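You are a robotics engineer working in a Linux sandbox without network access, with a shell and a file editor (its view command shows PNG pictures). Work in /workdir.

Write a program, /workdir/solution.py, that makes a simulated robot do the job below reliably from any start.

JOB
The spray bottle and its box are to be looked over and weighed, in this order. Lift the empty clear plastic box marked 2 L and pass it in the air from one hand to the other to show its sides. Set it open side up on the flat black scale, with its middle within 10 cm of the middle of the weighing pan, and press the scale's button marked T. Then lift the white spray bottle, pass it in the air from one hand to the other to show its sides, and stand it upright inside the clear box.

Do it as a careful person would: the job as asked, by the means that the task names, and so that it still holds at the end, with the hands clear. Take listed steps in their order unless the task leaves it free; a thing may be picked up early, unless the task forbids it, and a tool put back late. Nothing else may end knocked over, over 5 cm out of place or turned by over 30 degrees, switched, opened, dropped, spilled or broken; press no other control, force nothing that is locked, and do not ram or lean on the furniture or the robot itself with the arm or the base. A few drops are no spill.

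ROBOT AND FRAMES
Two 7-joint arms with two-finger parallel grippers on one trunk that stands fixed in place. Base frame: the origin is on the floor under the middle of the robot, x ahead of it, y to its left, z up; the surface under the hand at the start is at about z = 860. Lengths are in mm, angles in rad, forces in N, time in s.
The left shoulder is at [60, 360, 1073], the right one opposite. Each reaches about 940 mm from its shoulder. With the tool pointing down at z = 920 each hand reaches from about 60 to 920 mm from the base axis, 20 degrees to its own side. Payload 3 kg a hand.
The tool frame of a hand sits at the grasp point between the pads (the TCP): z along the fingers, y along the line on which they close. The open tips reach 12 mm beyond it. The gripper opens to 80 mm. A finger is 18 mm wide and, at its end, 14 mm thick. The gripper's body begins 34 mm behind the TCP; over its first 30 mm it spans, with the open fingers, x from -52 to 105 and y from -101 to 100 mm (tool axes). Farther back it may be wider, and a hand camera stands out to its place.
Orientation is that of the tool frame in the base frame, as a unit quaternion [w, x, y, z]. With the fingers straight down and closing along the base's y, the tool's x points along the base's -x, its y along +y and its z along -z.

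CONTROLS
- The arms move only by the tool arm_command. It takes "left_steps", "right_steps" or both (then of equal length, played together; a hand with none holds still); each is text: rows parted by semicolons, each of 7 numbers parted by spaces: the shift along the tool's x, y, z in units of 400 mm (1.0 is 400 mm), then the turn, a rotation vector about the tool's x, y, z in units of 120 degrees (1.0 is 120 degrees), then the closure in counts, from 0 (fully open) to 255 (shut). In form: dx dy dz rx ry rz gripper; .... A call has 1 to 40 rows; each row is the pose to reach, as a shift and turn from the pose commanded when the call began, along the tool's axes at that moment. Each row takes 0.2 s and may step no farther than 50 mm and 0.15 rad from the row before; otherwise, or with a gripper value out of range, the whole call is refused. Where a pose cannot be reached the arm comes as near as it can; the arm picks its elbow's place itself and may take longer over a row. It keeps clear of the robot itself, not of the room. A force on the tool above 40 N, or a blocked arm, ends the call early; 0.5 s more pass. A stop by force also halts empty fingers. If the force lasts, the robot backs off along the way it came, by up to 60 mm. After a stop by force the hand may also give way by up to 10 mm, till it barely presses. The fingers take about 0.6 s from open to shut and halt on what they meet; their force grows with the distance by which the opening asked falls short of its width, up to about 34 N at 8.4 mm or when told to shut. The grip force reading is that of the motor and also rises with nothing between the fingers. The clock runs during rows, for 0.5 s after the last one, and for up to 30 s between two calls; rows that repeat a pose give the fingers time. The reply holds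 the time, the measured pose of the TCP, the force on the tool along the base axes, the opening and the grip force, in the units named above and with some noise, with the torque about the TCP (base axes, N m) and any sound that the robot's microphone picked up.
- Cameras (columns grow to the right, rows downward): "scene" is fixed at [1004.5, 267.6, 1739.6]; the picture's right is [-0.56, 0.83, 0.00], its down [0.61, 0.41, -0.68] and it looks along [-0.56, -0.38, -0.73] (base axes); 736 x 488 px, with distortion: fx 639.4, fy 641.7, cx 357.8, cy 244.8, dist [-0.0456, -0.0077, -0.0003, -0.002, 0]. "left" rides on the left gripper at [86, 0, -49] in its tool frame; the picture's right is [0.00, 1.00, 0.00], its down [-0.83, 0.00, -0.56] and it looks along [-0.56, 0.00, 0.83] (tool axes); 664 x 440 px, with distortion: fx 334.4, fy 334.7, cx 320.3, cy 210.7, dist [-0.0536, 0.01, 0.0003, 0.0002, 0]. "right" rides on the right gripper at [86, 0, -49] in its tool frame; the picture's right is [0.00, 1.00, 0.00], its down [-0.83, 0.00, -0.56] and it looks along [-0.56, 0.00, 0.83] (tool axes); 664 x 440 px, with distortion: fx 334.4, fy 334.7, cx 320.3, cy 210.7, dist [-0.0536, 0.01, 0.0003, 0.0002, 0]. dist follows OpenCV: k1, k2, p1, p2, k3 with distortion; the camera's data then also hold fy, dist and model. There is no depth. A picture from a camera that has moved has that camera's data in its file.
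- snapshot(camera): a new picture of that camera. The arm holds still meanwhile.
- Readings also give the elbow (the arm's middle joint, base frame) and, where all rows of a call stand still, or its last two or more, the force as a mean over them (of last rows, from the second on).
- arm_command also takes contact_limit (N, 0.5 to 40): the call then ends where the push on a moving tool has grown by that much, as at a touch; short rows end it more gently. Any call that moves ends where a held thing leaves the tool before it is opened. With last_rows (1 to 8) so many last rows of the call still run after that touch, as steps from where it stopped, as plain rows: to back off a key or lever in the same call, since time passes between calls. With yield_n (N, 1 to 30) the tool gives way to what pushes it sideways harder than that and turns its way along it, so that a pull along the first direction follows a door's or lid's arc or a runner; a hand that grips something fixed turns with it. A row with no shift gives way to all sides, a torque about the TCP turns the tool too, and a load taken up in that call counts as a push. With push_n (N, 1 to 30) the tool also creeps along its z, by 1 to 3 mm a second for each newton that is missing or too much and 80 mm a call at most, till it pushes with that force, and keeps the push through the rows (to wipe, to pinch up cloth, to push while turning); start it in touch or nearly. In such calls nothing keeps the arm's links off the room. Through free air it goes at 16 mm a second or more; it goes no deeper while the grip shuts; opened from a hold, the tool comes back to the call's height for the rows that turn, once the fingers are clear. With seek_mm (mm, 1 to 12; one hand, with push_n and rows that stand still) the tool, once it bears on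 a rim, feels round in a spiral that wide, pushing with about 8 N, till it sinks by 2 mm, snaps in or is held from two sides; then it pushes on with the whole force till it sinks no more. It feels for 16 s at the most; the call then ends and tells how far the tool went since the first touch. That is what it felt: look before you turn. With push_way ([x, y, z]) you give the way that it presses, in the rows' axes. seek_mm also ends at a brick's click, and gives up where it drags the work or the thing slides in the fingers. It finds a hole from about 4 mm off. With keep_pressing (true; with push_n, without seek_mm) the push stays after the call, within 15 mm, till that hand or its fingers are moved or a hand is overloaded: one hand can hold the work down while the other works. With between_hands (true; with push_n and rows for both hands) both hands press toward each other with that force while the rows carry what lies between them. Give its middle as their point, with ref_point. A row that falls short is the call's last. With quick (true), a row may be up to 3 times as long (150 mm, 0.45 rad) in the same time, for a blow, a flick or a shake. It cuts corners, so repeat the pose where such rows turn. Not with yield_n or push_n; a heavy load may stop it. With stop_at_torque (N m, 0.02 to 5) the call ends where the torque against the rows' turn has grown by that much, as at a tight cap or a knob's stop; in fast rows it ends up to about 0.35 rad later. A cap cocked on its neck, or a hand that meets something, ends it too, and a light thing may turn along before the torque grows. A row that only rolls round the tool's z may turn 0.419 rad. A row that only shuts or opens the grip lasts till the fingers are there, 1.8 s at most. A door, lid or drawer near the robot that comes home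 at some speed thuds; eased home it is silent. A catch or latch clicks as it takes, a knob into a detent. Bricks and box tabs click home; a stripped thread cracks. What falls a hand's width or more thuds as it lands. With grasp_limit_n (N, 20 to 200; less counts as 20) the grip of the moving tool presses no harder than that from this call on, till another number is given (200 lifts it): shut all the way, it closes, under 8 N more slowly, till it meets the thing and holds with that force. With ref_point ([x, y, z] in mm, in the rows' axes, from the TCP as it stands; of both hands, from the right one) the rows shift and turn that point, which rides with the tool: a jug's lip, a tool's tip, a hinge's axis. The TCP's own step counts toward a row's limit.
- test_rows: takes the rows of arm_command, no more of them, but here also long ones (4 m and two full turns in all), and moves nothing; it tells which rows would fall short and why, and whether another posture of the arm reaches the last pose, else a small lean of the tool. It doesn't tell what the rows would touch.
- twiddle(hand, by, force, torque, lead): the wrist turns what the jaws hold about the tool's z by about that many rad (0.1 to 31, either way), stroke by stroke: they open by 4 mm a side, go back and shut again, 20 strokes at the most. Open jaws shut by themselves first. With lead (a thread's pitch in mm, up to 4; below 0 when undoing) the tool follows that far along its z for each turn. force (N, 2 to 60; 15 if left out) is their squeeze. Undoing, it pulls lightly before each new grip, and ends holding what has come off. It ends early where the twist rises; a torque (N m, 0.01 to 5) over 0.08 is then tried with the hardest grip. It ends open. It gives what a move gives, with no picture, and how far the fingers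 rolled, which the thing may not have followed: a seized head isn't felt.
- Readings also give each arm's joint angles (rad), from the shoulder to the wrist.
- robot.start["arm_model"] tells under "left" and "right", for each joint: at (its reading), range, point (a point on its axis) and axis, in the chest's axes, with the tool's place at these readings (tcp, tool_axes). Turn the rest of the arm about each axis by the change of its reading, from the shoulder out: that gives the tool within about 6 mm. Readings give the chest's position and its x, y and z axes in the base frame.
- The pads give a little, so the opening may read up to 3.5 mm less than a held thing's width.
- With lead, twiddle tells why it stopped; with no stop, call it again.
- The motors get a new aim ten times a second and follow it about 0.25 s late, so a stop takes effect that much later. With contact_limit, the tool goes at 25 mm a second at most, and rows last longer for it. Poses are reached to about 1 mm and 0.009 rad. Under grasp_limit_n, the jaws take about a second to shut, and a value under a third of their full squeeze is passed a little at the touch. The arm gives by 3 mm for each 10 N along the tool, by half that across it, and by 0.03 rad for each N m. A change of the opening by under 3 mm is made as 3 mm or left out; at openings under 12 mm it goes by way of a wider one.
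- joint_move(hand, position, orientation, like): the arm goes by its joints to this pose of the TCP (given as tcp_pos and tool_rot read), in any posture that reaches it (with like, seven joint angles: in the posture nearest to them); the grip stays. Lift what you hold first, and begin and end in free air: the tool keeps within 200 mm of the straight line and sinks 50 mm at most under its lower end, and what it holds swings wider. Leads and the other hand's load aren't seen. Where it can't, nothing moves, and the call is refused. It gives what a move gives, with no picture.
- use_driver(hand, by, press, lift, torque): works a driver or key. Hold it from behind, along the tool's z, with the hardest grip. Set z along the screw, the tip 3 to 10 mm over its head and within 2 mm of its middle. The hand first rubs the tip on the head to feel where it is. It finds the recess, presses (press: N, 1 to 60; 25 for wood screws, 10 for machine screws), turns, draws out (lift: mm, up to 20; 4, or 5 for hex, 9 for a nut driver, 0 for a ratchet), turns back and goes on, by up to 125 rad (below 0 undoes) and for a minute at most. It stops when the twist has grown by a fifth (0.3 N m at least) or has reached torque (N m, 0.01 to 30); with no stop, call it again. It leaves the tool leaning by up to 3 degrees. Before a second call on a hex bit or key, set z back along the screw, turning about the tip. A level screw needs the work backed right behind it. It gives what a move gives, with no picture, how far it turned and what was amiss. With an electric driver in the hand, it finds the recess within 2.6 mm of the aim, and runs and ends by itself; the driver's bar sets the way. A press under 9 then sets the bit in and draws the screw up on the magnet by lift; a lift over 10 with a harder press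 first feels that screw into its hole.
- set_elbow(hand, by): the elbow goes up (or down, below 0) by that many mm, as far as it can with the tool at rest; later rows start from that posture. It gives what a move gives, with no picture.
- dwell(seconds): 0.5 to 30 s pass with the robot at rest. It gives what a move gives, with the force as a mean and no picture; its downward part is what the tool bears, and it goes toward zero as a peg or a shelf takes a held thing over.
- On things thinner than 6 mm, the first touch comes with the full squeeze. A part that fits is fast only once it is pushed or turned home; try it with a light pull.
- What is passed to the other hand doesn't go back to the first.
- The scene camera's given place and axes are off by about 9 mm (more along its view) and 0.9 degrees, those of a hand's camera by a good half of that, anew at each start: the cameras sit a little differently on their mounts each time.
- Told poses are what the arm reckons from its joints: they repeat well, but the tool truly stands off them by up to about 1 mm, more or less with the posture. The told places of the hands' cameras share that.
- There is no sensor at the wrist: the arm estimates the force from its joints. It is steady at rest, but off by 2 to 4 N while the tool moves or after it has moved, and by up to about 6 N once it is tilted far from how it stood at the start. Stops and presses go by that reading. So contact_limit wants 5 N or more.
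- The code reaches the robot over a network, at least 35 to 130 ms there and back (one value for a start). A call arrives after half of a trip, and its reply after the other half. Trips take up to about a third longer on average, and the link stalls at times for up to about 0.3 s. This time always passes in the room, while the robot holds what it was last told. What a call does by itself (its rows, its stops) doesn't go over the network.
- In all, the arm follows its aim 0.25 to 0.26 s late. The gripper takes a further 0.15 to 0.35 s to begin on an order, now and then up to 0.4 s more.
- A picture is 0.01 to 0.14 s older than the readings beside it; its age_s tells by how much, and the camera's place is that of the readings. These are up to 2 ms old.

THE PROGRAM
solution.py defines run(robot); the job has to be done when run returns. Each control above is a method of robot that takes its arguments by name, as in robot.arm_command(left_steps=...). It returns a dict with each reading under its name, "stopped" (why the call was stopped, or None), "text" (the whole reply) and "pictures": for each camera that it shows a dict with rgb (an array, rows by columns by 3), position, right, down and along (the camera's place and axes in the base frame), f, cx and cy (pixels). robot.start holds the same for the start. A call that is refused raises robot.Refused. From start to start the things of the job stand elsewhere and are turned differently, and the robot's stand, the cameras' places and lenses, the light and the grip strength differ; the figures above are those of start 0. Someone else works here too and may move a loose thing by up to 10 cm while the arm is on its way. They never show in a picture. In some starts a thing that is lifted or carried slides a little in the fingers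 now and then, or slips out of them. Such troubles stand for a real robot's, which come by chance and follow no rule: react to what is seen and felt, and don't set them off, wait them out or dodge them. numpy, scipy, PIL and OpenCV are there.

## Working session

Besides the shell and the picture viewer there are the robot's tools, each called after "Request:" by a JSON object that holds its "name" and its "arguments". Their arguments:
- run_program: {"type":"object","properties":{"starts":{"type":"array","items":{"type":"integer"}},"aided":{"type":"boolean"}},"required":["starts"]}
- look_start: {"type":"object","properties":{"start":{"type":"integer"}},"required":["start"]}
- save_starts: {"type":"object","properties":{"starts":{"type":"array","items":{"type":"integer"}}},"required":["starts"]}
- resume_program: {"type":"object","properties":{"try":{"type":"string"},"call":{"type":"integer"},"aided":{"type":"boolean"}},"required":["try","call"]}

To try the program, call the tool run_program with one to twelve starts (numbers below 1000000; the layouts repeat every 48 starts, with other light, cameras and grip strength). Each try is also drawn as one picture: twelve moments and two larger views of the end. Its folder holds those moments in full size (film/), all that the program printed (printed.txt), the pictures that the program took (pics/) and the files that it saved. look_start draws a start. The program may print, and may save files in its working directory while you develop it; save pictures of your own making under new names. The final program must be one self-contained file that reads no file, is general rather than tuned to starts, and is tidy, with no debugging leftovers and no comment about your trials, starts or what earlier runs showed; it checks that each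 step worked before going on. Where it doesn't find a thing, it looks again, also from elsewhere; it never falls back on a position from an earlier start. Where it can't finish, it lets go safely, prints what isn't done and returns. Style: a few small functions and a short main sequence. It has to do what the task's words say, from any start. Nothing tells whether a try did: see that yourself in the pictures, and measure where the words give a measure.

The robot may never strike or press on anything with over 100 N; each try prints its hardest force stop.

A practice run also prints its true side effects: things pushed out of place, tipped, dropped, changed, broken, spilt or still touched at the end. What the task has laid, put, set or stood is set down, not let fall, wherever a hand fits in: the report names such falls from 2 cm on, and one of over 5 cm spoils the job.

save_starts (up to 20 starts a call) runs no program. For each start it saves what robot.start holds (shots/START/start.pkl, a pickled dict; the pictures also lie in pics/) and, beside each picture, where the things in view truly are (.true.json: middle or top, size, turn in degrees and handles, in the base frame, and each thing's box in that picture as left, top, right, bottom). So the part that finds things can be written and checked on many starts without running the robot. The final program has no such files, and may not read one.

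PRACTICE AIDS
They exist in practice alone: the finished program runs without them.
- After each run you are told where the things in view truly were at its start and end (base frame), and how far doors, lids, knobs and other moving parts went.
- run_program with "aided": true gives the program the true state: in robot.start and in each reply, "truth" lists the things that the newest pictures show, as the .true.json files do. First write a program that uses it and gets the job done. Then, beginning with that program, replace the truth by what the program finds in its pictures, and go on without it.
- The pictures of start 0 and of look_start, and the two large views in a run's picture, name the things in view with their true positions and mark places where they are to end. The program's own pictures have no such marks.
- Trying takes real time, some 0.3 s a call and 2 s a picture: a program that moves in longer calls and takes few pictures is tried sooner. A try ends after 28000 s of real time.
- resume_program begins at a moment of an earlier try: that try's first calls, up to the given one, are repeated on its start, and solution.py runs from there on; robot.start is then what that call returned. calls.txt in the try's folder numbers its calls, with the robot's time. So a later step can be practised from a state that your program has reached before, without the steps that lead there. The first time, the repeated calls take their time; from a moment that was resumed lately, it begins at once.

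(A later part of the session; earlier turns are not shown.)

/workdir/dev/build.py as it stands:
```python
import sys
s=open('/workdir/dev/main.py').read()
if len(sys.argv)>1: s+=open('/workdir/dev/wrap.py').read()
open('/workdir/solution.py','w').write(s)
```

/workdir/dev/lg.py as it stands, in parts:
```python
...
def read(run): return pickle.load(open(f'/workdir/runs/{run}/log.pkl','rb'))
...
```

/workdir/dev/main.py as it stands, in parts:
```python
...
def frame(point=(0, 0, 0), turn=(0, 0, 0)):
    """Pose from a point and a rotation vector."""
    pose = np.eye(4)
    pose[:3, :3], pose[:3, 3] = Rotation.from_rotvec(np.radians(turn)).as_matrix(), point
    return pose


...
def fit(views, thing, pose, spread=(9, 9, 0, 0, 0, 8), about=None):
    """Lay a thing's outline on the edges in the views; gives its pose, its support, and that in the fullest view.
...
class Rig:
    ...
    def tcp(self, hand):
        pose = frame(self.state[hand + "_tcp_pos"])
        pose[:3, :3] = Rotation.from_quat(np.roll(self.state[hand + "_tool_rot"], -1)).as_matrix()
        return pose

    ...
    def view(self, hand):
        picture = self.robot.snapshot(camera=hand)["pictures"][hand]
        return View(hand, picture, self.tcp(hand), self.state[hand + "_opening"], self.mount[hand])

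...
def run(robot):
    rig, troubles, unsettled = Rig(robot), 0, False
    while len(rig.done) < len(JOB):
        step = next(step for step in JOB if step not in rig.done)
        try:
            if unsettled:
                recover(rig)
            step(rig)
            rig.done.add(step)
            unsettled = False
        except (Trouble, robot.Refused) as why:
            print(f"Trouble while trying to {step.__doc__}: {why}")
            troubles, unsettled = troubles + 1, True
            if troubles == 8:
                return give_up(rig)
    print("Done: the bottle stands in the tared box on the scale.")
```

Request:
{"name": "resume_program", "arguments": {"try": "036_start226", "call": 81, "aided": true}}

```text
start 226: the program ran to its end; ended at 816 s after 357 calls; force stops 0; side effects: spray is still touched; picture: runs/046_start226/film.png
truly, at the start (base frame, mm): finished parts box middle [472.0, 138.0, 901.0], turned -63.0 degrees; bench scale pan top [783.0, -150.0, 878.0], turned -90.0 degrees; bench scale tare button middle [679.0, -205.0, 879.0], slid to -0.0 (shut 0.0, open 2.0); spray bottle middle [425.0, -212.0, 995.0], turned -82.0 degrees; tray top [472.0, 138.0, 864.0], turned -63.0 degrees; spray bottle trigger middle [420.0, -175.0, 1085.0], turned to -0.0 degrees (shut 0.0, open 20.0); thick printed peg middle [655.0, 105.0, 875.0], turned -90.0 degrees; printed peg middle [670.0, 155.0, 875.0], turned -90.0 degrees; printed hook middle [681.0, 34.0, 864.0], turned -140.0 degrees; printed hook middle [751.0, 121.0, 864.0], turned -65.0 degrees; index card middle [680.0, 285.0, 861.0], turned -94.0 degrees; printed test cube middle [760.0, 15.0, 870.0], turned -75.0 degrees; printed base plate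 middle [785.0, 265.0, 866.0], turned -86.0 degrees; print head middle [891.0, -451.0, 1080.0], slid to 90.0 (shut 0.0, open 100.0); filament scrap middle [683.0, -278.0, 861.0], turned -60.0 degrees; printer file button middle [752.0, -444.0, 889.0], slid to -0.0 (shut 0.0, open 2.0)
truly, at the end (base frame, mm): finished parts box middle [787.0, -116.0, 919.0], turned -54.0 degrees; bench scale pan top [783.0, -150.0, 878.0], turned -90.0 degrees; bench scale tare button middle [679.0, -205.0, 879.0], slid to -0.0 (shut 0.0, open 2.0); spray bottle middle [492.0, -83.0, 1093.0], turned 90.0 degrees; tray top [787.0, -116.0, 882.0], turned -54.0 degrees; spray bottle trigger middle [492.0, -120.0, 1183.0], turned to -0.0 degrees (shut 0.0, open 20.0); printed hook middle [681.0, 34.0, 864.0], turned -140.0 degrees; thick printed peg middle [655.0, 105.0, 875.0], turned -90.0 degrees; bench scale middle [765.0, -150.0, 869.0], turned -90.0 degrees; printed test cube middle [760.0, 15.0, 870.0], turned -75.0 degrees
truly, parts that move: bench scale tare button slides from 0 (shut) to 2 (open) mm: -0 at the start, -0 to -0 on the way, -0 at the end; spray bottle trigger turns from 0 (shut) to 20 (open) degrees: -0 at the start, -0 to -0 on the way, -0 at the end; print head slides from 0 (shut) to 100 (open) mm: 90 at the start, 90 to 90 on the way, 90 at the end; printer file button slides from 0 (shut) to 2 (open) mm: -0 at the start, -0 to -0 on the way, -0 at the end; printer power switch turns from -11 (shut) to 11 (open) degrees: -11 at the start, -11 to -11 on the way, -11 at the end; print bed slides from -32 (shut) to 32 (open) mm: 0 at the start, 0 to 0 on the way, 0 at the end; printer print button slides from 0 (shut) to 2 (open) mm: -0 at the start, -0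 to -0 on the way, -0 at the end; printer heat button slides from 0 (shut) to 2 (open) mm: -0 at the start, -0 to -0 on the way, -0 at the end
```

```bash
cd /workdir; grep -E '^(HEAD|CYCLE|Trouble|The )' runs/046_start226/printed.txt | awk '/CYCLE/{printf "\n%s: ",$2;next} {printf "%s | ",$0}'; echo; grep -E 'TOUCH' runs/046_start226/printed.txt | awk '{for(i=1;i<=NF;i++) if($i ~ /^e[0-9]+\//) printf "%s ",$i}'; echo; grep -A14 -m1 'taken anew' runs/046_start226/printed.txt | sed 's/ q -\?[0-9][^T]*//' | cut -c1-140
```

```text
0: HEAD 0.03 False 25790 slide -0 | HEAD 0.03 False 21029 slide 0 | 
1: HEAD 0.01 False 25680 slide -0 | HEAD 0.02 False 20951 slide 1 | 
2: HEAD 0.00 False 26092 slide -0 | HEAD 0.05 False 20984 slide 0 | 
3: HEAD 0.89 True 25878 slide 30 | The bottle slid in the right hand and is taken anew. | HEAD 0.05 False 26588 slide 1 | HEAD 0.03 False 21120 slide -0 | 
4: HEAD 0.01 False 25584 slide -0 | HEAD 0.04 False 20980 slide -0 | 
5: HEAD 0.01 False 26218 slide -0 | HEAD 0.04 False 21275 slide -0 | 
6: HEAD 0.00 False 25747 slide 0 | HEAD 0.03 False 21091 slide 0 | 
7: HEAD 0.01 False 26067 slide 1 | HEAD 0.82 True 20978 slide 21 | The bottle slid in the right hand and is taken anew. | HEAD 0.02 False 20839 slide -0 | 
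8: HEAD 0.01 False 25911 slide 0 | HEAD 0.02 False 20971 slide 0 | 
e48/0.5 e48/0.6 e12/0.4 e12/0.3 e12/0.4 e12/0.3 e12/0.3 e12/0.4 e42/0.5 e42/0.5 e13/0.5 e12/0.2 e12/0.3 e12/0.4 e12/0.3 e13/0.3 e12/0.3 e13/0.4 e12/0.2 e33/0.2 e33/0.3 e12/0.6 e12/0.4 
The bottle slid in the right hand and is taken anew.
  r 407.8 [ 490  -79 1136] e42/0.5 Fz -4.3 op 23.8TOUCH
  r 409.1 [ 490  -79 1136] e42/0.5 Fz -4.5 op 23.8TOUCH
  r 411.3 [ 490  -79 1135] e1/0.5 Fz 0.5 op 79.6
  r 413.8 [ 490  -79 1255] e1/0.5 Fz -1.4 op 79.6
  r 415.4 [ 490  -78 1270] e1/0.4 Fz -1.3 op 79.6
FIT v39 bottle (489 -78 860 y-90 t0.0) -> (486 -80 860 y-90 t0.0) q0.81/0.81 true [488.0, -84.0, 995.0] y90.0 t0 ERR [-2.1  0.8 -0. ]
  r 417.4 [ 490  -78 1226] e0/0.4 Fz -0.5 op 79.6
FIT v40 bottle (486 -80 860 y-90 t0.0) -> (486 -80 860 y-90 t0.0) q0.80/0.80 true [488.0, -84.0, 995.0] y90.0 t0 ERR [-2.1  0.9 -0. ]
  r 419.4 [ 489  -78 1161] e0/0.4 Fz -0.3 op 79.6
FIT v41 bottle (486 -80 860 y-90 t0.0) -> (486 -80 860 y-90 t0.0) q0.82/0.82 true [488.0, -84.0, 995.0] y90.0 t0 ERR [-2.1  0.5 -0. ]
  r 422.6 [ 486  -80 1106] e1/0.3 Fz 1.0 op 79.6
  r 424.6 [ 486  -80 1106] e0/0.2 Fz 3.1 op 24.0
  r 426.9 [ 486  -80 1151] e1/0.3 Fz -8.8 op 24.0
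HEAD 0.05 False 26588 slide 1
```

```bash
cd /workdir; cp dev/main.py dev/main_v11.py; python3 dev/build.py dev; cat dev/faults.py >> solution.py
```

```text
(no output)
```

Request:
{"name": "run_program", "arguments": {"starts": [75,79,76,226,53,65], "aided": true}}

```text
start 75: the program ran to its end; ended at 548 s after 276 calls; force stops 0; side effects: none; picture: runs/047_start75/film.png
truly, at the start (base frame, mm): finished parts box middle [454.0, 239.0, 901.0], turned -92.0 degrees; bench scale pan top [783.0, -200.0, 878.0], turned -90.0 degrees; bench scale tare button middle [679.0, -255.0, 879.0], slid to -0.0 (shut 0.0, open 2.0); spray bottle middle [521.0, -275.0, 995.0], turned -159.0 degrees; tray top [454.0, 239.0, 864.0], turned -92.0 degrees; spray bottle trigger middle [556.0, -262.0, 1085.0], turned to -0.0 degrees (shut 0.0, open 20.0); filament scrap middle [683.0, -328.0, 861.0], turned -60.0 degrees; index card middle [680.0, 235.0, 861.0], turned -94.0 degrees; printed peg middle [670.0, 105.0, 875.0], turned -90.0 degrees; printer file button middle [752.0, -494.0, 889.0], slid to -0.0 (shut 0.0, open 2.0); thick printed peg middle [655.0, 55.0, 875.0], turned -90.0 degrees; bench scale middle [765.0, -200.0, 869.0], turned -90.0 degrees; print head middle [891.0, -501.0, 1080.0], slid to 90.0 (shut 0.0, open 100.0); printer heat button middle [752.0, -526.0, 889.0], slid to -0.0 (shut 0.0, open 2.0); printed base plate middle [785.0, 215.0, 866.0], turned -86.0 degrees; index card middle [685.0, 385.0, 861.0], turned -87.0 degrees
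truly, at the end (base frame, mm): finished parts box middle [788.0, -167.0, 919.0], turned -54.0 degrees; bench scale tare button middle [679.0, -255.0, 879.0], slid to -0.0 (shut 0.0, open 2.0); spray bottle middle [776.0, -151.0, 1017.0], turned 134.0 degrees; tray top [788.0, -167.0, 882.0], turned -54.0 degrees
truly, parts that move: bench scale tare button slides from 0 (shut) to 2 (open) mm: -0 at the start, -0 to 2 on the way, -0 at the end; spray bottle trigger turns from 0 (shut) to 20 (open) degrees: -0 at the start, -0 to -0 on the way, -0 at the end; printer file button slides from 0 (shut) to 2 (open) mm: -0 at the start, -0 to -0 on the way, -0 at the end; print head slides from 0 (shut) to 100 (open) mm: 90 at the start, 90 to 90 on the way, 90 at the end; printer heat button slides from 0 (shut) to 2 (open) mm: -0 at the start, -0 to -0 on the way, -0 at the end; printer print button slides from 0 (shut) to 2 (open) mm: -0 at the start, -0 to -0 on the way, -0 at the end; print bed slides from -32 (shut) to 32 (open) mm: 0 at the start, 0 to 0 on the way, 0 at the end; printer spool turns from 0 (shut) to 360 (open) degrees: -0 at the start, -0 to -0 on the way, -0 at the end

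start 79: the program ran to its end; ended at 335 s after 161 calls; force stops 0; side effects: none; picture: runs/047_start79/film.png
truly, at the start (base frame, mm): finished parts box middle [451.0, 137.0, 901.0], turned 85.0 degrees; bench scale pan top [783.0, -100.0, 878.0], turned -90.0 degrees; bench scale tare button middle [679.0, -155.0, 879.0], slid to -0.0 (shut 0.0, open 2.0); spray bottle middle [455.0, -130.0, 995.0], turned 16.0 degrees; tray top [451.0, 137.0, 864.0], turned 85.0 degrees; thick printed peg middle [655.0, 155.0, 875.0], turned -90.0 degrees; spray bottle trigger middle [419.0, -140.0, 1085.0], turned to -0.0 degrees (shut 0.0, open 20.0); printed peg middle [670.0, 205.0, 875.0], turned -90.0 degrees; printed hook middle [681.0, 84.0, 864.0], turned -140.0 degrees; print head middle [891.0, -402.0, 1080.0], slid to 90.0 (shut 0.0, open 100.0); printed hook middle [751.0, 171.0, 864.0], turned -65.0 degrees; filament scrap middle [683.0, -228.0, 861.0], turned -60.0 degrees; printed test cube middle [760.0, 65.0, 870.0], turned -75.0 degrees; printer file button middle [752.0, -394.0, 889.0], slid to -0.0 (shut 0.0, open 2.0); index card middle [680.0, 335.0, 861.0], turned -94.0 degrees; printer heat button middle [752.0, -426.0, 889.0], slid to -0.0 (shut 0.0, open 2.0)
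truly, at the end (base frame, mm): finished parts box middle [789.0, -67.0, 919.0], turned 125.0 degrees; bench scale tare button middle [679.0, -155.0, 879.0], slid to -0.0 (shut 0.0, open 2.0); spray bottle middle [775.0, -51.0, 1017.0], turned 133.0 degrees
truly, parts that move: bench scale tare button slides from 0 (shut) to 2 (open) mm: -0 at the start, -0 to 2 on the way, -0 at the end; spray bottle trigger turns from 0 (shut) to 20 (open) degrees: -0 at the start, -0 to -0 on the way, -0 at the end; print head slides from 0 (shut) to 100 (open) mm: 90 at the start, 90 to 90 on the way, 90 at the end; printer file button slides from 0 (shut) to 2 (open) mm: -0 at the start, -0 to -0 on the way, -0 at the end; printer heat button slides from 0 (shut) to 2 (open) mm: -0 at the start, -0 to -0 on the way, -0 at the end; printer print button slides from 0 (shut) to 2 (open) mm: -0 at the start, -0 to -0 on the way, -0 at the end; print bed slides from -32 (shut) to 32 (open) mm: 0 at the start, 0 to 0 on the way, 0 at the end; printer carriage slides from -55 (shut) to 30 (open) mm: 0 at the start, 0 to 0 on the way, 0 at the end

start 76: the program ran to its end; ended at 285 s after 135 calls; force stops 0; side effects: none; picture: runs/047_start76/film.png
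truly, at the start (base frame, mm): finished parts box middle [582.0, 277.0, 901.0], turned 85.0 degrees; bench scale pan top [833.0, -150.0, 878.0], turned -90.0 degrees; bench scale tare button middle [729.0, -205.0, 879.0], slid to -0.0 (shut 0.0, open 2.0); spray bottle middle [495.0, -245.0, 995.0], turned -109.0 degrees; tray top [582.0, 277.0, 864.0], turned 85.0 degrees; spray bottle trigger middle [507.0, -210.0, 1085.0], turned to -0.0 degrees (shut 0.0, open 20.0); thick printed peg middle [705.0, 105.0, 875.0], turned -90.0 degrees; printed peg middle [720.0, 155.0, 875.0], turned -90.0 degrees; index card middle [730.0, 285.0, 861.0], turned -94.0 degrees; filament scrap middle [733.0, -278.0, 861.0], turned -60.0 degrees; printed hook middle [731.0, 34.0, 864.0], turned -140.0 degrees; bench scale middle [815.0, -150.0, 869.0], turned -90.0 degrees; printed hook middle [801.0, 121.0, 864.0], turned -65.0 degrees; printed test cube middle [810.0, 15.0, 870.0], turned -75.0 degrees; printed base plate middle [835.0, 265.0, 866.0], turned -86.0 degrees
truly, at the end (base frame, mm): finished parts box middle [840.0, -115.0, 919.0], turned 127.0 degrees; bench scale pan top [833.0, -150.0, 878.0], turned -90.0 degrees; bench scale tare button middle [729.0, -205.0, 879.0], slid to -0.0 (shut 0.0, open 2.0); spray bottle middle [830.0, -101.0, 1017.0], turned 135.0 degrees; tray top [840.0, -115.0, 882.0], turned 127.0 degrees
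truly, parts that move: bench scale tare button slides from 0 (shut) to 2 (open) mm: -0 at the start, -0 to 2 on the way, -0 at the end; spray bottle trigger turns from 0 (shut) to 20 (open) degrees: -0 at the start, -0 to -0 on the way, -0 at the end; print head slides from 0 (shut) to 100 (open) mm: 90 at the start, 90 to 90 on the way, 90 at the end; print bed slides from -32 (shut) to 32 (open) mm: 0 at the start, 0 to 0 on the way, 0 at the end; printer carriage slides from -55 (shut) to 30 (open) mm: 0 at the start, 0 to 0 on the way, 0 at the end; printer spool turns from 0 (shut) to 360 (open) degrees: -0 at the start, -0 to -0 on the way, -0 at the end; printer power switch turns from -11 (shut) to 11 (open) degrees: -11 at the start, -11 to -11 on the way, -11 at the end; printer file button slides from 0 (shut) to 2 (open) mm: -0 at the start, -0 to -0 on the way, -0 at the end

start 226: the program ran to its end; ended at 312 s after 156 calls; force stops 0; side effects: none; picture: runs/047_start226/film.png
truly, at the start (base frame, mm): finished parts box middle [472.0, 138.0, 901.0], turned -63.0 degrees; bench scale pan top [783.0, -150.0, 878.0], turned -90.0 degrees; bench scale tare button middle [679.0, -205.0, 879.0], slid to -0.0 (shut 0.0, open 2.0); spray bottle middle [425.0, -212.0, 995.0], turned -82.0 degrees; tray top [472.0, 138.0, 864.0], turned -63.0 degrees; spray bottle trigger middle [420.0, -175.0, 1085.0], turned to -0.0 degrees (shut 0.0, open 20.0); thick printed peg middle [655.0, 105.0, 875.0], turned -90.0 degrees; printed peg middle [670.0, 155.0, 875.0], turned -90.0 degrees; printed hook middle [681.0, 34.0, 864.0], turned -140.0 degrees; printed hook middle [751.0, 121.0, 864.0], turned -65.0 degrees; index card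 middle [680.0, 285.0, 861.0], turned -94.0 degrees; printed test cube middle [760.0, 15.0, 870.0], turned -75.0 degrees; printed base plate middle [785.0, 265.0, 866.0], turned -86.0 degrees; print head middle [891.0, -451.0, 1080.0], slid to 90.0 (shut 0.0, open 100.0); filament scrap middle [683.0, -278.0, 861.0], turned -60.0 degrees; printer file button middle [752.0, -444.0, 889.0], slid to -0.0 (shut 0.0, open 2.0)
truly, at the end (base frame, mm): finished parts box middle [790.0, -117.0, 919.0], turned -54.0 degrees; bench scale pan top [783.0, -150.0, 878.0], turned -90.0 degrees; bench scale tare button middle [679.0, -205.0, 879.0], slid to -0.0 (shut 0.0, open 2.0); spray bottle middle [779.0, -103.0, 1017.0], turned 134.0 degrees
truly, parts that move: bench scale tare button slides from 0 (shut) to 2 (open) mm: -0 at the start, -0 to 2 on the way, -0 at the end; spray bottle trigger turns from 0 (shut) to 20 (open) degrees: -0 at the start, -0 to -0 on the way, -0 at the end; print head slides from 0 (shut) to 100 (open) mm: 90 at the start, 90 to 90 on the way, 90 at the end; printer file button slides from 0 (shut) to 2 (open) mm: -0 at the start, -0 to -0 on the way, -0 at the end; printer heat button slides from 0 (shut) to 2 (open) mm: -0 at the start, -0 to -0 on the way, -0 at the end; printer print button slides from 0 (shut) to 2 (open) mm: -0 at the start, -0 to -0 on the way, -0 at the end; printer spool turns from 0 (shut) to 360 (open) degrees: -0 at the start, -0 to -0 on the way, -0 at the end; printer power switch turns from -11 (shut) to 11 (open) degrees: -11 at the start, -11 to -11 on the way, -11 at the end

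start 53: the program ran to its end; ended at 289 s after 138 calls; force stops 0; side effects: none; picture: runs/047_start53/film.png
truly, at the start (base frame, mm): finished parts box middle [475.0, 127.0, 901.0], turned -63.0 degrees; bench scale pan top [783.0, -150.0, 878.0], turned -90.0 degrees; bench scale tare button middle [679.0, -205.0, 879.0], slid to -0.0 (shut 0.0, open 2.0); spray bottle middle [529.0, -299.0, 995.0], turned -92.0 degrees; tray top [475.0, 127.0, 864.0], turned -63.0 degrees; spray bottle trigger middle [531.0, -262.0, 1085.0], turned to -0.0 degrees (shut 0.0, open 20.0); printed peg middle [670.0, 155.0, 875.0], turned -90.0 degrees; thick printed peg middle [655.0, 105.0, 875.0], turned -90.0 degrees; index card middle [680.0, 285.0, 861.0], turned -94.0 degrees; printed hook middle [751.0, 121.0, 864.0], turned -65.0 degrees; printed base plate middle [785.0, 265.0, 866.0], turned -86.0 degrees; printed hook middle [681.0, 34.0, 864.0], turned -140.0 degrees; printed test cube middle [760.0, 15.0, 870.0], turned -75.0 degrees; filament scrap middle [683.0, -278.0, 861.0], turned -60.0 degrees; index card middle [685.0, 435.0, 861.0], turned -87.0 degrees; printer file button middle [752.0, -444.0, 889.0], slid to -0.0 (shut 0.0, open 2.0)
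truly, at the end (base frame, mm): finished parts box middle [789.0, -118.0, 919.0], turned -54.0 degrees; bench scale pan top [783.0, -150.0, 878.0], turned -90.0 degrees; bench scale tare button middle [679.0, -205.0, 879.0], slid to -0.0 (shut 0.0, open 2.0); spray bottle middle [779.0, -105.0, 1017.0], turned 134.0 degrees; tray top [789.0, -118.0, 882.0], turned -54.0 degrees
truly, parts that move: bench scale tare button slides from 0 (shut) to 2 (open) mm: -0 at the start, -0 to 2 on the way, -0 at the end; spray bottle trigger turns from 0 (shut) to 20 (open) degrees: -0 at the start, -0 to -0 on the way, -0 at the end; printer file button slides from 0 (shut) to 2 (open) mm: -0 at the start, -0 to -0 on the way, -0 at the end; print head slides from 0 (shut) to 100 (open) mm: 90 at the start, 90 to 90 on the way, 90 at the end; printer heat button slides from 0 (shut) to 2 (open) mm: -0 at the start, -0 to -0 on the way, -0 at the end; printer print button slides from 0 (shut) to 2 (open) mm: -0 at the start, -0 to -0 on the way, -0 at the end; printer spool turns from 0 (shut) to 360 (open) degrees: -0 at the start, -0 to -0 on the way, -0 at the end; printer power switch turns from -11 (shut) to 11 (open) degrees: -11 at the start, -11 to -11 on the way, -11 at the end

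start 65: the program ran to its end; ended at 220 s after 109 calls; force stops 0; side effects: none; picture: runs/047_start65/film.png
truly, at the start (base frame, mm): finished parts box middle [564.0, 198.0, 901.0], turned -102.0 degrees; bench scale pan top [833.0, -150.0, 878.0], turned -90.0 degrees; bench scale tare button middle [729.0, -205.0, 879.0], slid to -0.0 (shut 0.0, open 2.0); spray bottle middle [525.0, -319.0, 995.0], turned -39.0 degrees; tray top [564.0, 198.0, 864.0], turned -102.0 degrees; spray bottle trigger middle [496.0, -296.0, 1085.0], turned to -0.0 degrees (shut 0.0, open 20.0); filament scrap middle [733.0, -278.0, 861.0], turned -60.0 degrees; printer file button middle [802.0, -444.0, 889.0], slid to -0.0 (shut 0.0, open 2.0); printer heat button middle [802.0, -476.0, 889.0], slid to -0.0 (shut 0.0, open 2.0); printer print button middle [802.0, -508.0, 889.0], slid to -0.0 (shut 0.0, open 2.0); print head middle [941.0, -452.0, 1080.0], slid to 90.0 (shut 0.0, open 100.0); printer power switch middle [801.0, -548.0, 888.0], turned to -11.0 degrees (shut -11.0, open 11.0); bench scale middle [815.0, -150.0, 869.0], turned -90.0 degrees; thick printed peg middle [705.0, 105.0, 875.0], turned -90.0 degrees; printed peg middle [720.0, 155.0, 875.0], turned -90.0 degrees; print bed middle [920.0, -450.0, 933.0], slid to 0.0 (shut -32.0, open 32.0)
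truly, at the end (base frame, mm): finished parts box middle [839.0, -119.0, 919.0], turned -55.0 degrees; bench scale pan top [833.0, -150.0, 878.0], turned -90.0 degrees; bench scale tare button middle [729.0, -205.0, 879.0], slid to -0.0 (shut 0.0, open 2.0); spray bottle middle [829.0, -104.0, 1017.0], turned 134.0 degrees; tray top [839.0, -119.0, 882.0], turned -55.0 degrees
truly, parts that move: bench scale tare button slides from 0 (shut) to 2 (open) mm: -0 at the start, -0 to 2 on the way, -0 at the end; spray bottle trigger turns from 0 (shut) to 20 (open) degrees: -0 at the start, -0 to -0 on the way, -0 at the end; printer file button slides from 0 (shut) to 2 (open) mm: -0 at the start, -0 to -0 on the way, -0 at the end; printer heat button slides from 0 (shut) to 2 (open) mm: -0 at the start, -0 to -0 on the way, -0 at the end; printer print button slides from 0 (shut) to 2 (open) mm: -0 at the start, -0 to -0 on the way, -0 at the end; print head slides from 0 (shut) to 100 (open) mm: 90 at the start, 90 to 90 on the way, 90 at the end; printer power switch turns from -11 (shut) to 11 (open) degrees: -11 at the start, -11 to -11 on the way, -11 at the end; print bed slides from -32 (shut) to 32 (open) mm: 0 at the start, 0 to 0 on the way, 0 at the end
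```

```bash
cd /workdir; for d in runs/047_*; do echo "$d: $(grep -E '^(HEAD|Trouble|The |Done|Not|DETECT.*None)' $d/printed.txt | sed 's/Trouble while trying to //; s/ False [0-9]*//' | cut -c1-100 | tr '\n' '|')"; done; python3 dev/stat.py 047 | tail -32
```

```text
runs/047_start226: HEAD 0.00 slide -0|HEAD 0.03 slide -0|stand the bottle in the box: the bottle slipped out of the left hand|DETECT v32 bottle None ['0.33/0.33', '0.27/0.27', '0.41/0.41', '0.41/0.41', '0.33/0.33', '0.42/0.42'|DETECT v38 bottle None ['0.16/0.07', '0.16/0.08', '0.31/0.12', '0.10/0.22', '0.23/0.10', '0.31/0.09'|HEAD 0.01 slide -1|Done: the bottle stands in the tared box on the scale.|
runs/047_start53: HEAD 0.00 slide 0|pass the box from the left hand to the right: the right hand missed the box|HEAD 0.01 slide 1|Done: the bottle stands in the tared box on the scale.|
runs/047_start65: HEAD 0.05 slide -1|HEAD 0.01 slide 2|Done: the bottle stands in the tared box on the scale.|
runs/047_start75: HEAD 0.04 slide -1|pass the box from the left hand to the right: injected askew|set the box on the scale: injected askew|HEAD 0.02 slide -1|pass the bottle from the right hand to the left: injected askew|HEAD 0.01 slide -0|HEAD 0.01 slide 0|stand the bottle in the box: injected askew|HEAD 0.52 True 39187 slide 15|The bottle slid in the left hand and is taken anew.|HEAD 0.03 slide 0|stand the bottle in the box: injected askew|HEAD 0.02 slide 1|Done: the bottle stands in the tared box on the scale.|
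runs/047_start76: HEAD 0.00 slide 0|set the box on the scale: the box slipped out of the right hand|HEAD 0.07 slide 1|Done: the bottle stands in the tared box on the scale.|
runs/047_start79: HEAD 0.02 slide -0|HEAD 0.03 slide 1|stand the bottle in the box: injected|HEAD 0.03 slide 1|Done: the bottle stands in the tared box on the scale.|
pass_box     box    #1 n 8 qmed 0.61 qmin 0.54(76) emax 3.1(65)
pass_box     box    #2 n 8 qmed 0.61 qmin 0.53(76) emax 5.0(65)
pass_box     box    #3 n 8 qmed 0.59 qmin 0.51(76) emax 2.8(65)
pass_box     box    #4 n24 qmed 0.61 qmin 0.46(53) emax 50.8(53)
set_box      scale  #1 n 9 qmed 0.76 qmin 0.49(79) emax 8.6(76)
set_box      box    #1 n18 qmed 0.56 qmin 0.50(75) emax 2.7(75)
set_box      box    #2 n 7 qmed 0.66 qmin 0.56(75) emax 2.3(65)
press_tare   scale  #1 n 7 qmed 0.70 qmin 0.67(65) emax 3.2(65)
press_tare   scale  #2 n 7 qmed 0.73 qmin 0.72(75) emax 3.1(65)
pass_bottle  bottle #1 n 7 qmed 0.70 qmin 0.67(79) emax 2.0(65)
pass_bottle  bottle #2 n 7 qmed 0.73 qmin 0.69(65) emax 2.6(65)
pass_bottle  bottle #3 n 7 qmed 0.69 qmin 0.65(79) emax 4.3(65)
pass_bottle  bottle #4 n19 qmed 0.54 qmin 0.40(79) emax 3.4(79)
stand_bottle box    #1 n 9 qmed 0.70 qmin 0.68(79) emax 2.3(76)
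stand_bottle bottle #1 n19 qmed 0.68 qmin 0.64(65) emax 2.4(65)
stand_bottle box    #2 n 8 qmed 0.60 qmin 0.58(226) emax 1.8(76)
stand_bottle bottle #2 n13 qmed 0.70 qmin 0.66(75) emax 3.5(65)
stand_bottle bottle #3 n 4 qmed 0.68 qmin 0.66(75) emax 1.7(226)
stand_bottle bottle #4 n10 qmed 0.69 qmin 0.66(226) emax 1.8(79)
stand_bottle bottle #5 n10 qmed 0.70 qmin 0.68(75) emax 2.3(75)
check_end    bottle #1 n 6 qmed 0.61 qmin 0.60(65) emax 2.6(65)
set_box      box    #3 n 3 qmed 0.61 qmin 0.44(75) emax 2.6(75)
set_box      box    #4 n 9 qmed 0.56 qmin 0.53(79) emax 3.4(76)
set_box      box    #5 n 3 qmed 0.63 qmin 0.63(76) emax 1.6(79)
pass_bottle  bottle #5 n 1 qmed 0.69 qmin 0.69(75) emax 0.7(75)
pass_bottle  bottle #6 n 1 qmed 0.74 qmin 0.74(75) emax 0.3(75)
pass_bottle  bottle #7 n 1 qmed 0.69 qmin 0.69(75) emax 0.7(75)
pass_bottle  bottle #8 n 3 qmed 0.55 qmin 0.55(75) emax 2.6(75)
stand_bottle bottle #6 n 1 qmed 0.70 qmin 0.70(75) emax 0.5(75)
stand_bottle bottle #7 n 1 qmed 0.70 qmin 0.70(75) emax 0.7(75)
stand_bottle bottle #8 n 3 qmed 0.70 qmin 0.70(75) emax 2.2(75)
stand_bottle bottle #9 n 3 qmed 0.67 qmin 0.67(75) emax 2.4(75)
```

```bash
cd /workdir; grep -B7 -A34 'bottle slipped out of the left' runs/047_start226/printed.txt | sed 's/ q -\?[0-9][^Ts]*//' | cut -c1-190; echo =====; grep -B16 -A16 'missed the box' runs/047_start53/printed.txt | sed 's/ q -\?[0-9][^Ts]*//' | cut -c1-170
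```

```text
FIT v31 bottle (778 -102 1000 y-46 t0.4) -> (775 -99 997 y-46 t0.9) q0.65/0.65 true [779.0, -102.0, 1131.0] y134.0 t1 ERR [-0.1 -0.5  1.4]
FIT v31 bottle (778 -102 1000 y-46 t0.4) -> (774 -99 997 y-46 t0.9) q0.65/0.65 true [779.0, -102.0, 1131.0] y134.0 t1 ERR [-0.3 -0.4  1.3]
FIT v31 bottle (778 -102 1000 y-46 t0.4) -> (775 -99 998 y-46 t0.8) q0.66/0.66 true [779.0, -102.0, 1131.0] y134.0 t1 ERR [-0.1 -0.4  1.5]
FIT v31 box (791 -117 878 y126 t0.0) -> (790 -117 878 y126 t0.0) q0.58/0.58 true [790.0, -117.0, 919.0] y-54.0 t0 ERR [0.1 0.2 0. ]
  l 207.6 [ 768  -88 1163] e1/0.3 Fz -9.7 op 24.0
INJECT drop left
  l 212.2 [ 767  -88 1162] e1/0.1 Fz -1.9 op 0.0
Trouble while trying to stand the bottle in the box: the bottle slipped out of the left hand
  l 214.2 [ 767  -88 1162] e1/0.1 Fz -1.9 op 79.8
  l 216.6 [ 694  -14 1207] e1/0.1 Fz -3.2 op 79.8
  l 218.4 [ 694  -14 1270] e0/0.2 Fz -3.4 op 79.8
  l 222.3 [ 441  370 1300] e1/0.3 Fz -0.8 op 79.8
  r 225.1 [ 440 -370 1300] e1/0.3 Fz -0.9 op 80.0
  r 227.5 [ 474 -185 1320] e0/0.2 Fz -1.8 op 80.0
DETECT v32 bottle None ['0.33/0.33', '0.27/0.27', '0.41/0.41', '0.41/0.41', '0.33/0.33', '0.42/0.42', '0.42/0.42', '0.45/0.45'] true [770.0, -88.0, 1017.0] y134.0 t0
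  l 231.3 [ 481  330 1259] e2/0.2 Fz 0.3 op 79.8
  r 231.3 [ 480 -330 1260] e0/0.2 Fz 0.6 op 80.0
  l 234.3 [ 471  230 1309] e1/0.4 Fz 0.3 op 79.8
  r 234.3 [ 470 -230 1310] e0/0.2 Fz -0.6 op 80.0
  l 237.3 [ 521  210 1229] e1/0.2 Fz -0.4 op 79.8
  r 237.3 [ 520 -210 1230] e0/0.2 Fz -0.2 op 80.0
DETECT v38 bottle None ['0.16/0.07', '0.16/0.08', '0.31/0.12', '0.10/0.22', '0.23/0.10', '0.31/0.09', '0.04/0.05', '0.09/0.10'] true [770.0, -88.0, 1017.0] y134.0 t0
  l 244.3 [ 561  480 1329] e1/0.2 Fz -1.1 op 79.8
  r 244.3 [ 559 -480 1330] e1/0.2 Fz -0.7 op 80.0
  l 247.6 [ 600  179 1339] e1/0.1 Fz 0.0 op 79.8
  r 247.6 [ 600 -180 1340] e0/0.3 Fz -1.2 op 80.0
  l 250.6 [ 402  260 1359] e2/0.3 Fz 1.0 op 79.8
  r 250.6 [ 400 -261 1360] e1/0.4 Fz -1.5 op 80.0
DETECT v44 bottle (767 -87 882 y-46 t0.0) ['0.28/0.32', '0.24/0.28', '0.17/0.21', '0.16/0.37', '0.57/0.55', '0.57/0.55', '0.56/0.54', '0.56/0.54'] true [770.0, -88.0, 1017.0] y134.0 t0
STEP stand_bottle
  l 256.2 [ 441  370 1299] e1/0.3 Fz -0.2 op 79.8
  r 258.5 [ 440 -370 1300] e0/0.3 Fz -0.1 op 80.0
  l 262.4 [ 678    6 1269] e1/0.2 Fz -0.6 op 79.8
  r 262.4 [ 690 -298 1269] e0/0.1 Fz 0.1 op 80.0
FIT v45 bottle (767 -87 882 y-46 t0.0) -> (768 -84 882 y-48 t0.0) q0.71/0.71 true [770.0, -88.0, 1017.0] y134.0 t0 ERR [-0.   1.4 -0. ]
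  l 264.6 [ 678    6 1171] e2/0.2 Fz -0.8 op 79.8
  r 264.6 [ 690 -298 1269] e0/0.2 Fz 0.2 op 80.0
FIT v46 bottle (768 -84 882 y-48 t0.0) -> (768 -84 882 y-49 t0.0) q0.71/0.71 true [770.0, -88.0, 1017.0] y134.0 t0 ERR [ 0.1  1.5 -0. ]
  l 266.8 [ 720  -38 1149] e1/0.2 Fz -1.1 op 79.8
  r 266.8 [ 690 -298 1269] e0/0.2 Fz 0.0 op 80.0
FIT v47 bottle (768 -84 882 y-49 t0.0) -> (768 -84 882 y-49 t0.0) q0.70/0.70 true [770.0, -88.0, 1017.0] y134.0 t0 ERR [ 0.3  1.7 -0. ]
  l 269.9 [ 757  -71 1130] e1/0.3 Fz -3.0 op 79.8
=====
  l 71.1 [418 240 968] e1/0.1 Fz 0.9 op 79.9
  r 71.1 [ 398  -86 1247] e1/0.1 Fz 0.8 op 79.9
FIT v16 box (478 127 860 y119 t0.0) -> (478 127 860 y119 t0.0) q0.59/0.59 true [475.0, 127.0, 901.0] y-63.0 t0 ERR [2.7 0.1 0. ]
  l 74.2 [421 228 914] e1/0.3 Fz 1.4 op 79.9
  l 76.6 [421 228 914] e1/0.4 Fz 0.4 op 17.3
  l 79.0 [421 228 958] e0/0.2 Fz -3.1 op 17.3
  r 82.3 [ 440 -371 1301] e1/0.3 Fz 1.2 op 79.9
  l 84.3 [ 420  228 1014] e1/0.0 Fz -2.5 op 17.3
  l 86.7 [ 494  146 1014] e1/0.4 Fz -2.5 op 18.7
  r 90.7 [ 495  -27 1223] e1/0.3 Fz -0.4 op 79.9
FIT v18 box (493 30 961 y90 t0.2) -> (497 30 956 y93 t8.3) q0.46/0.46 true [493.0, 55.0, 946.0] y-91.0 t30 ERR [  8.2 -21.   50.8]
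FIT v18 box (493 30 961 y90 t0.2) -> (497 29 956 y93 t8.9) q0.46/0.46 true [493.0, 55.0, 946.0] y-91.0 t30 ERR [  8.  -21.3  50.8]
FIT v18 box (493 30 961 y90 t0.2) -> (497 35 948 y93 t5.5) q0.47/0.47 true [493.0, 55.0, 946.0] y-91.0 t30 ERR [  6.5 -16.8  42.7]
  r 93.3 [ 426    6 1113] e1/0.0 Fz 1.1 op 79.9
  r 97.6 [ 436   -2 1023] e1/0.2 Fz 1.9 op 79.9
  r 99.8 [ 435   -2 1024] e1/0.2 Fz 0.9 op 0.0
Trouble while trying to pass the box from the left hand to the right: the right hand missed the box
  r 102.0 [ 436   -2 1024] e1/0.2 Fz 1.0 op 79.4
  r 104.4 [ 422    8 1142] e1/0.2 Fz 0.1 op 79.4
  r 106.6 [ 422    8 1270] e1/0.2 Fz 0.2 op 79.4
  r 110.7 [ 441 -370 1301] e1/0.2 Fz 1.1 op 79.4
  l 112.8 [494 145 958] e1/0.2 Fz 0.3 op 16.6
  l 116.1 [494 146 909] e8/0.8 Fz -0.5 op 16.1stopped in row 13 (left hand): TOUCH
  l 118.3 [494 146 909] e1/0.8 Fz -0.2 op 79.9
  l 120.7 [ 494  168 1027] e2/0.9 Fz 0.3 op 79.9
  l 123.5 [ 494  166 1270] e4/0.9 Fz -0.2 op 79.9
  l 126.1 [ 441  370 1299] e1/0.6 Fz 0.5 op 79.9
STEP pass_box
  l 129.5 [ 494  170 1270] e1/0.1 Fz -1.0 op 79.9
  r 129.5 [ 417 -181 1248] e1/0.3 Fz 0.8 op 79.4
FIT v19 box (494 30 860 y90 t0.0) -> (495 33 860 y89 t0.0) q0.65/0.65 true [494.0, 32.0, 901.0] y-91.0 t0 ERR [1.1 1.3 0. ]
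  l 132.2 [ 495  170 1031] e1/0.2 Fz 0.5 op 79.9
  r 132.2 [ 417 -181 1248] e1/0.3 Fz 1.0 op 79.4
```

View /workdir/runs/047_start226/film.png

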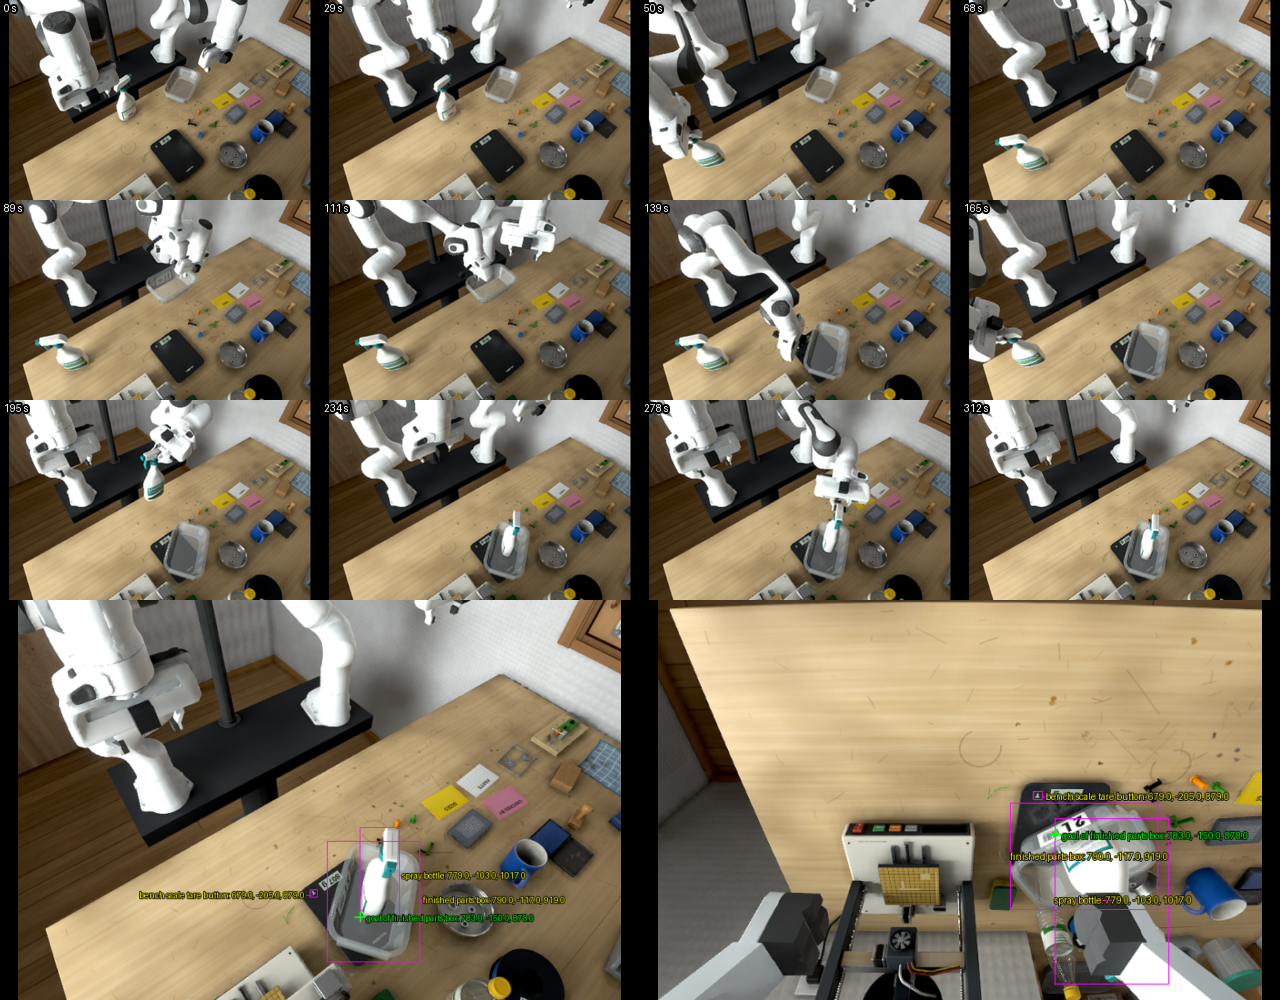

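```bash
cd /workdir; cat > dev/t24.py <<'E'
import sys,glob; sys.path.insert(0,'/workdir/dev')
import numpy as np, main as m, lg
from numpy.linalg import inv,norm
from multiprocessing import Pool
def job(run):
    out=[]
    for n,e in enumerate(lg.read(run)):
        fs=[f for f in e['fits'] if f[0]=='box' and len(f[5])==2]
        if len(fs)<3: continue
        v=lg.view(e); pose,tcp=fs[0][1],fs[0][5][1]; best=max(f[3] for f in fs[:3]); r=[]
        for a in (-24,24):
            T,q,_=m.fit([v],m.BOX,tcp@m.frame(turn=(a,0,0))@inv(tcp)@pose,np.multiply(m.WALL_PLAY,(1,2,2,4,1,1)),tcp)
            r.append('q%.2f t%.0f'%(q,np.degrees(np.arccos(T[2,2]))))
        t=e['truth'].get('finished parts box',{})
        out.append('%s v%d %s best %.2f true t%s  -24: %s  +24: %s'%(run,n,e['step'][:4],best,t.get('tilt'),*r))
    return out
runs=[f.split('/')[-2] for p in sys.argv[1:] for f in sorted(glob.glob(f'/workdir/runs/{p}*/log.pkl'))]
with Pool(4) as p:
    for o in p.map(job,runs): print('\n'.join(o))
E
OMP_NUM_THREADS=1 python3 dev/t24.py 047 032 023 | sed 's/_start/_/'
```

```text
047_226 v18 pass best 0.60 true t0  -24: q0.60 t0  +24: q0.60 t0
047_226 v20 set_ best 0.57 true t1  -24: q0.54 t2  +24: q0.56 t1
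047_53 v18 pass best 0.47 true t30  -24: q0.71 t32  +24: q0.47 t8
047_53 v23 pass best 0.61 true t2  -24: q0.61 t1  +24: q0.61 t2
047_53 v25 set_ best 0.56 true t1  -24: q0.54 t3  +24: q0.56 t2
047_65 v18 pass best 0.58 true t1  -24: q0.58 t1  +24: q0.58 t1
047_65 v20 set_ best 0.58 true t1  -24: q0.57 t1  +24: q0.57 t1
047_75 v18 pass best 0.63 true t4  -24: q0.63 t4  +24: q0.63 t4
047_75 v23 pass best 0.63 true t4  -24: q0.63 t4  +24: q0.63 t4
047_75 v25 set_ best 0.52 true t3  -24: q0.53 t6  +24: q0.32 t19
047_75 v31 set_ best 0.58 true t1  -24: q0.57 t2  +24: q0.56 t1
047_76 v18 pass best 0.64 true t0  -24: q0.64 t0  +24: q0.64 t1
047_76 v26 set_ best 0.58 true t1  -24: q0.59 t2  +24: q0.58 t1
047_79 v18 pass best 0.62 true t0  -24: q0.62 t1  +24: q0.62 t1
047_79 v20 set_ best 0.56 true t1  -24: q0.56 t4  +24: q0.55 t2
047_79 v36 set_ best 0.54 true t1  -24: q0.55 t2  +24: q0.52 t1
032_10 v15 pass best 0.66 true t0  -24: q0.66 t1  +24: q0.66 t1
032_10 v17 set_ best 0.53 true t3  -24: q0.53 t7  +24: q0.43 t1
032_10 v18 set_ best 0.54 true t2  -24: q0.54 t4  +24: q0.52 t1
032_16 v15 pass best 0.65 true t2  -24: q0.64 t2  +24: q0.65 t2
032_16 v17 set_ best 0.55 true t1  -24: q0.55 t4  +24: q0.54 t3
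032_24 v18 pass best 0.66 true t1  -24: q0.66 t1  +24: q0.66 t1
032_24 v20 set_ best 0.53 true t1  -24: q0.54 t4  +24: q0.54 t3
032_33 v15 pass best 0.65 true t0  -24: q0.65 t1  +24: q0.65 t1
032_33 v17 set_ best 0.52 true t4  -24: q0.51 t7  +24: q0.46 t2
032_33 v18 set_ best 0.51 true t2  -24: q0.54 t3  +24: q0.53 t3
032_47 v15 pass best 0.65 true t3  -24: q0.65 t2  +24: q0.65 t2
032_47 v17 set_ best 0.58 true t1  -24: q0.57 t1  +24: q0.58 t1
032_6 v15 pass best 0.66 true t0  -24: q0.66 t1  +24: q0.66 t1
032_6 v17 set_ best 0.55 true t2  -24: q0.54 t5  +24: q0.54 t3
023_93 v3 pass best 0.65 true t1  -24: q0.65 t1  +24: q0.65 t2
023_93 v5 set_ best 0.59 true t1  -24: q0.58 t1  +24: q0.58 t1
```

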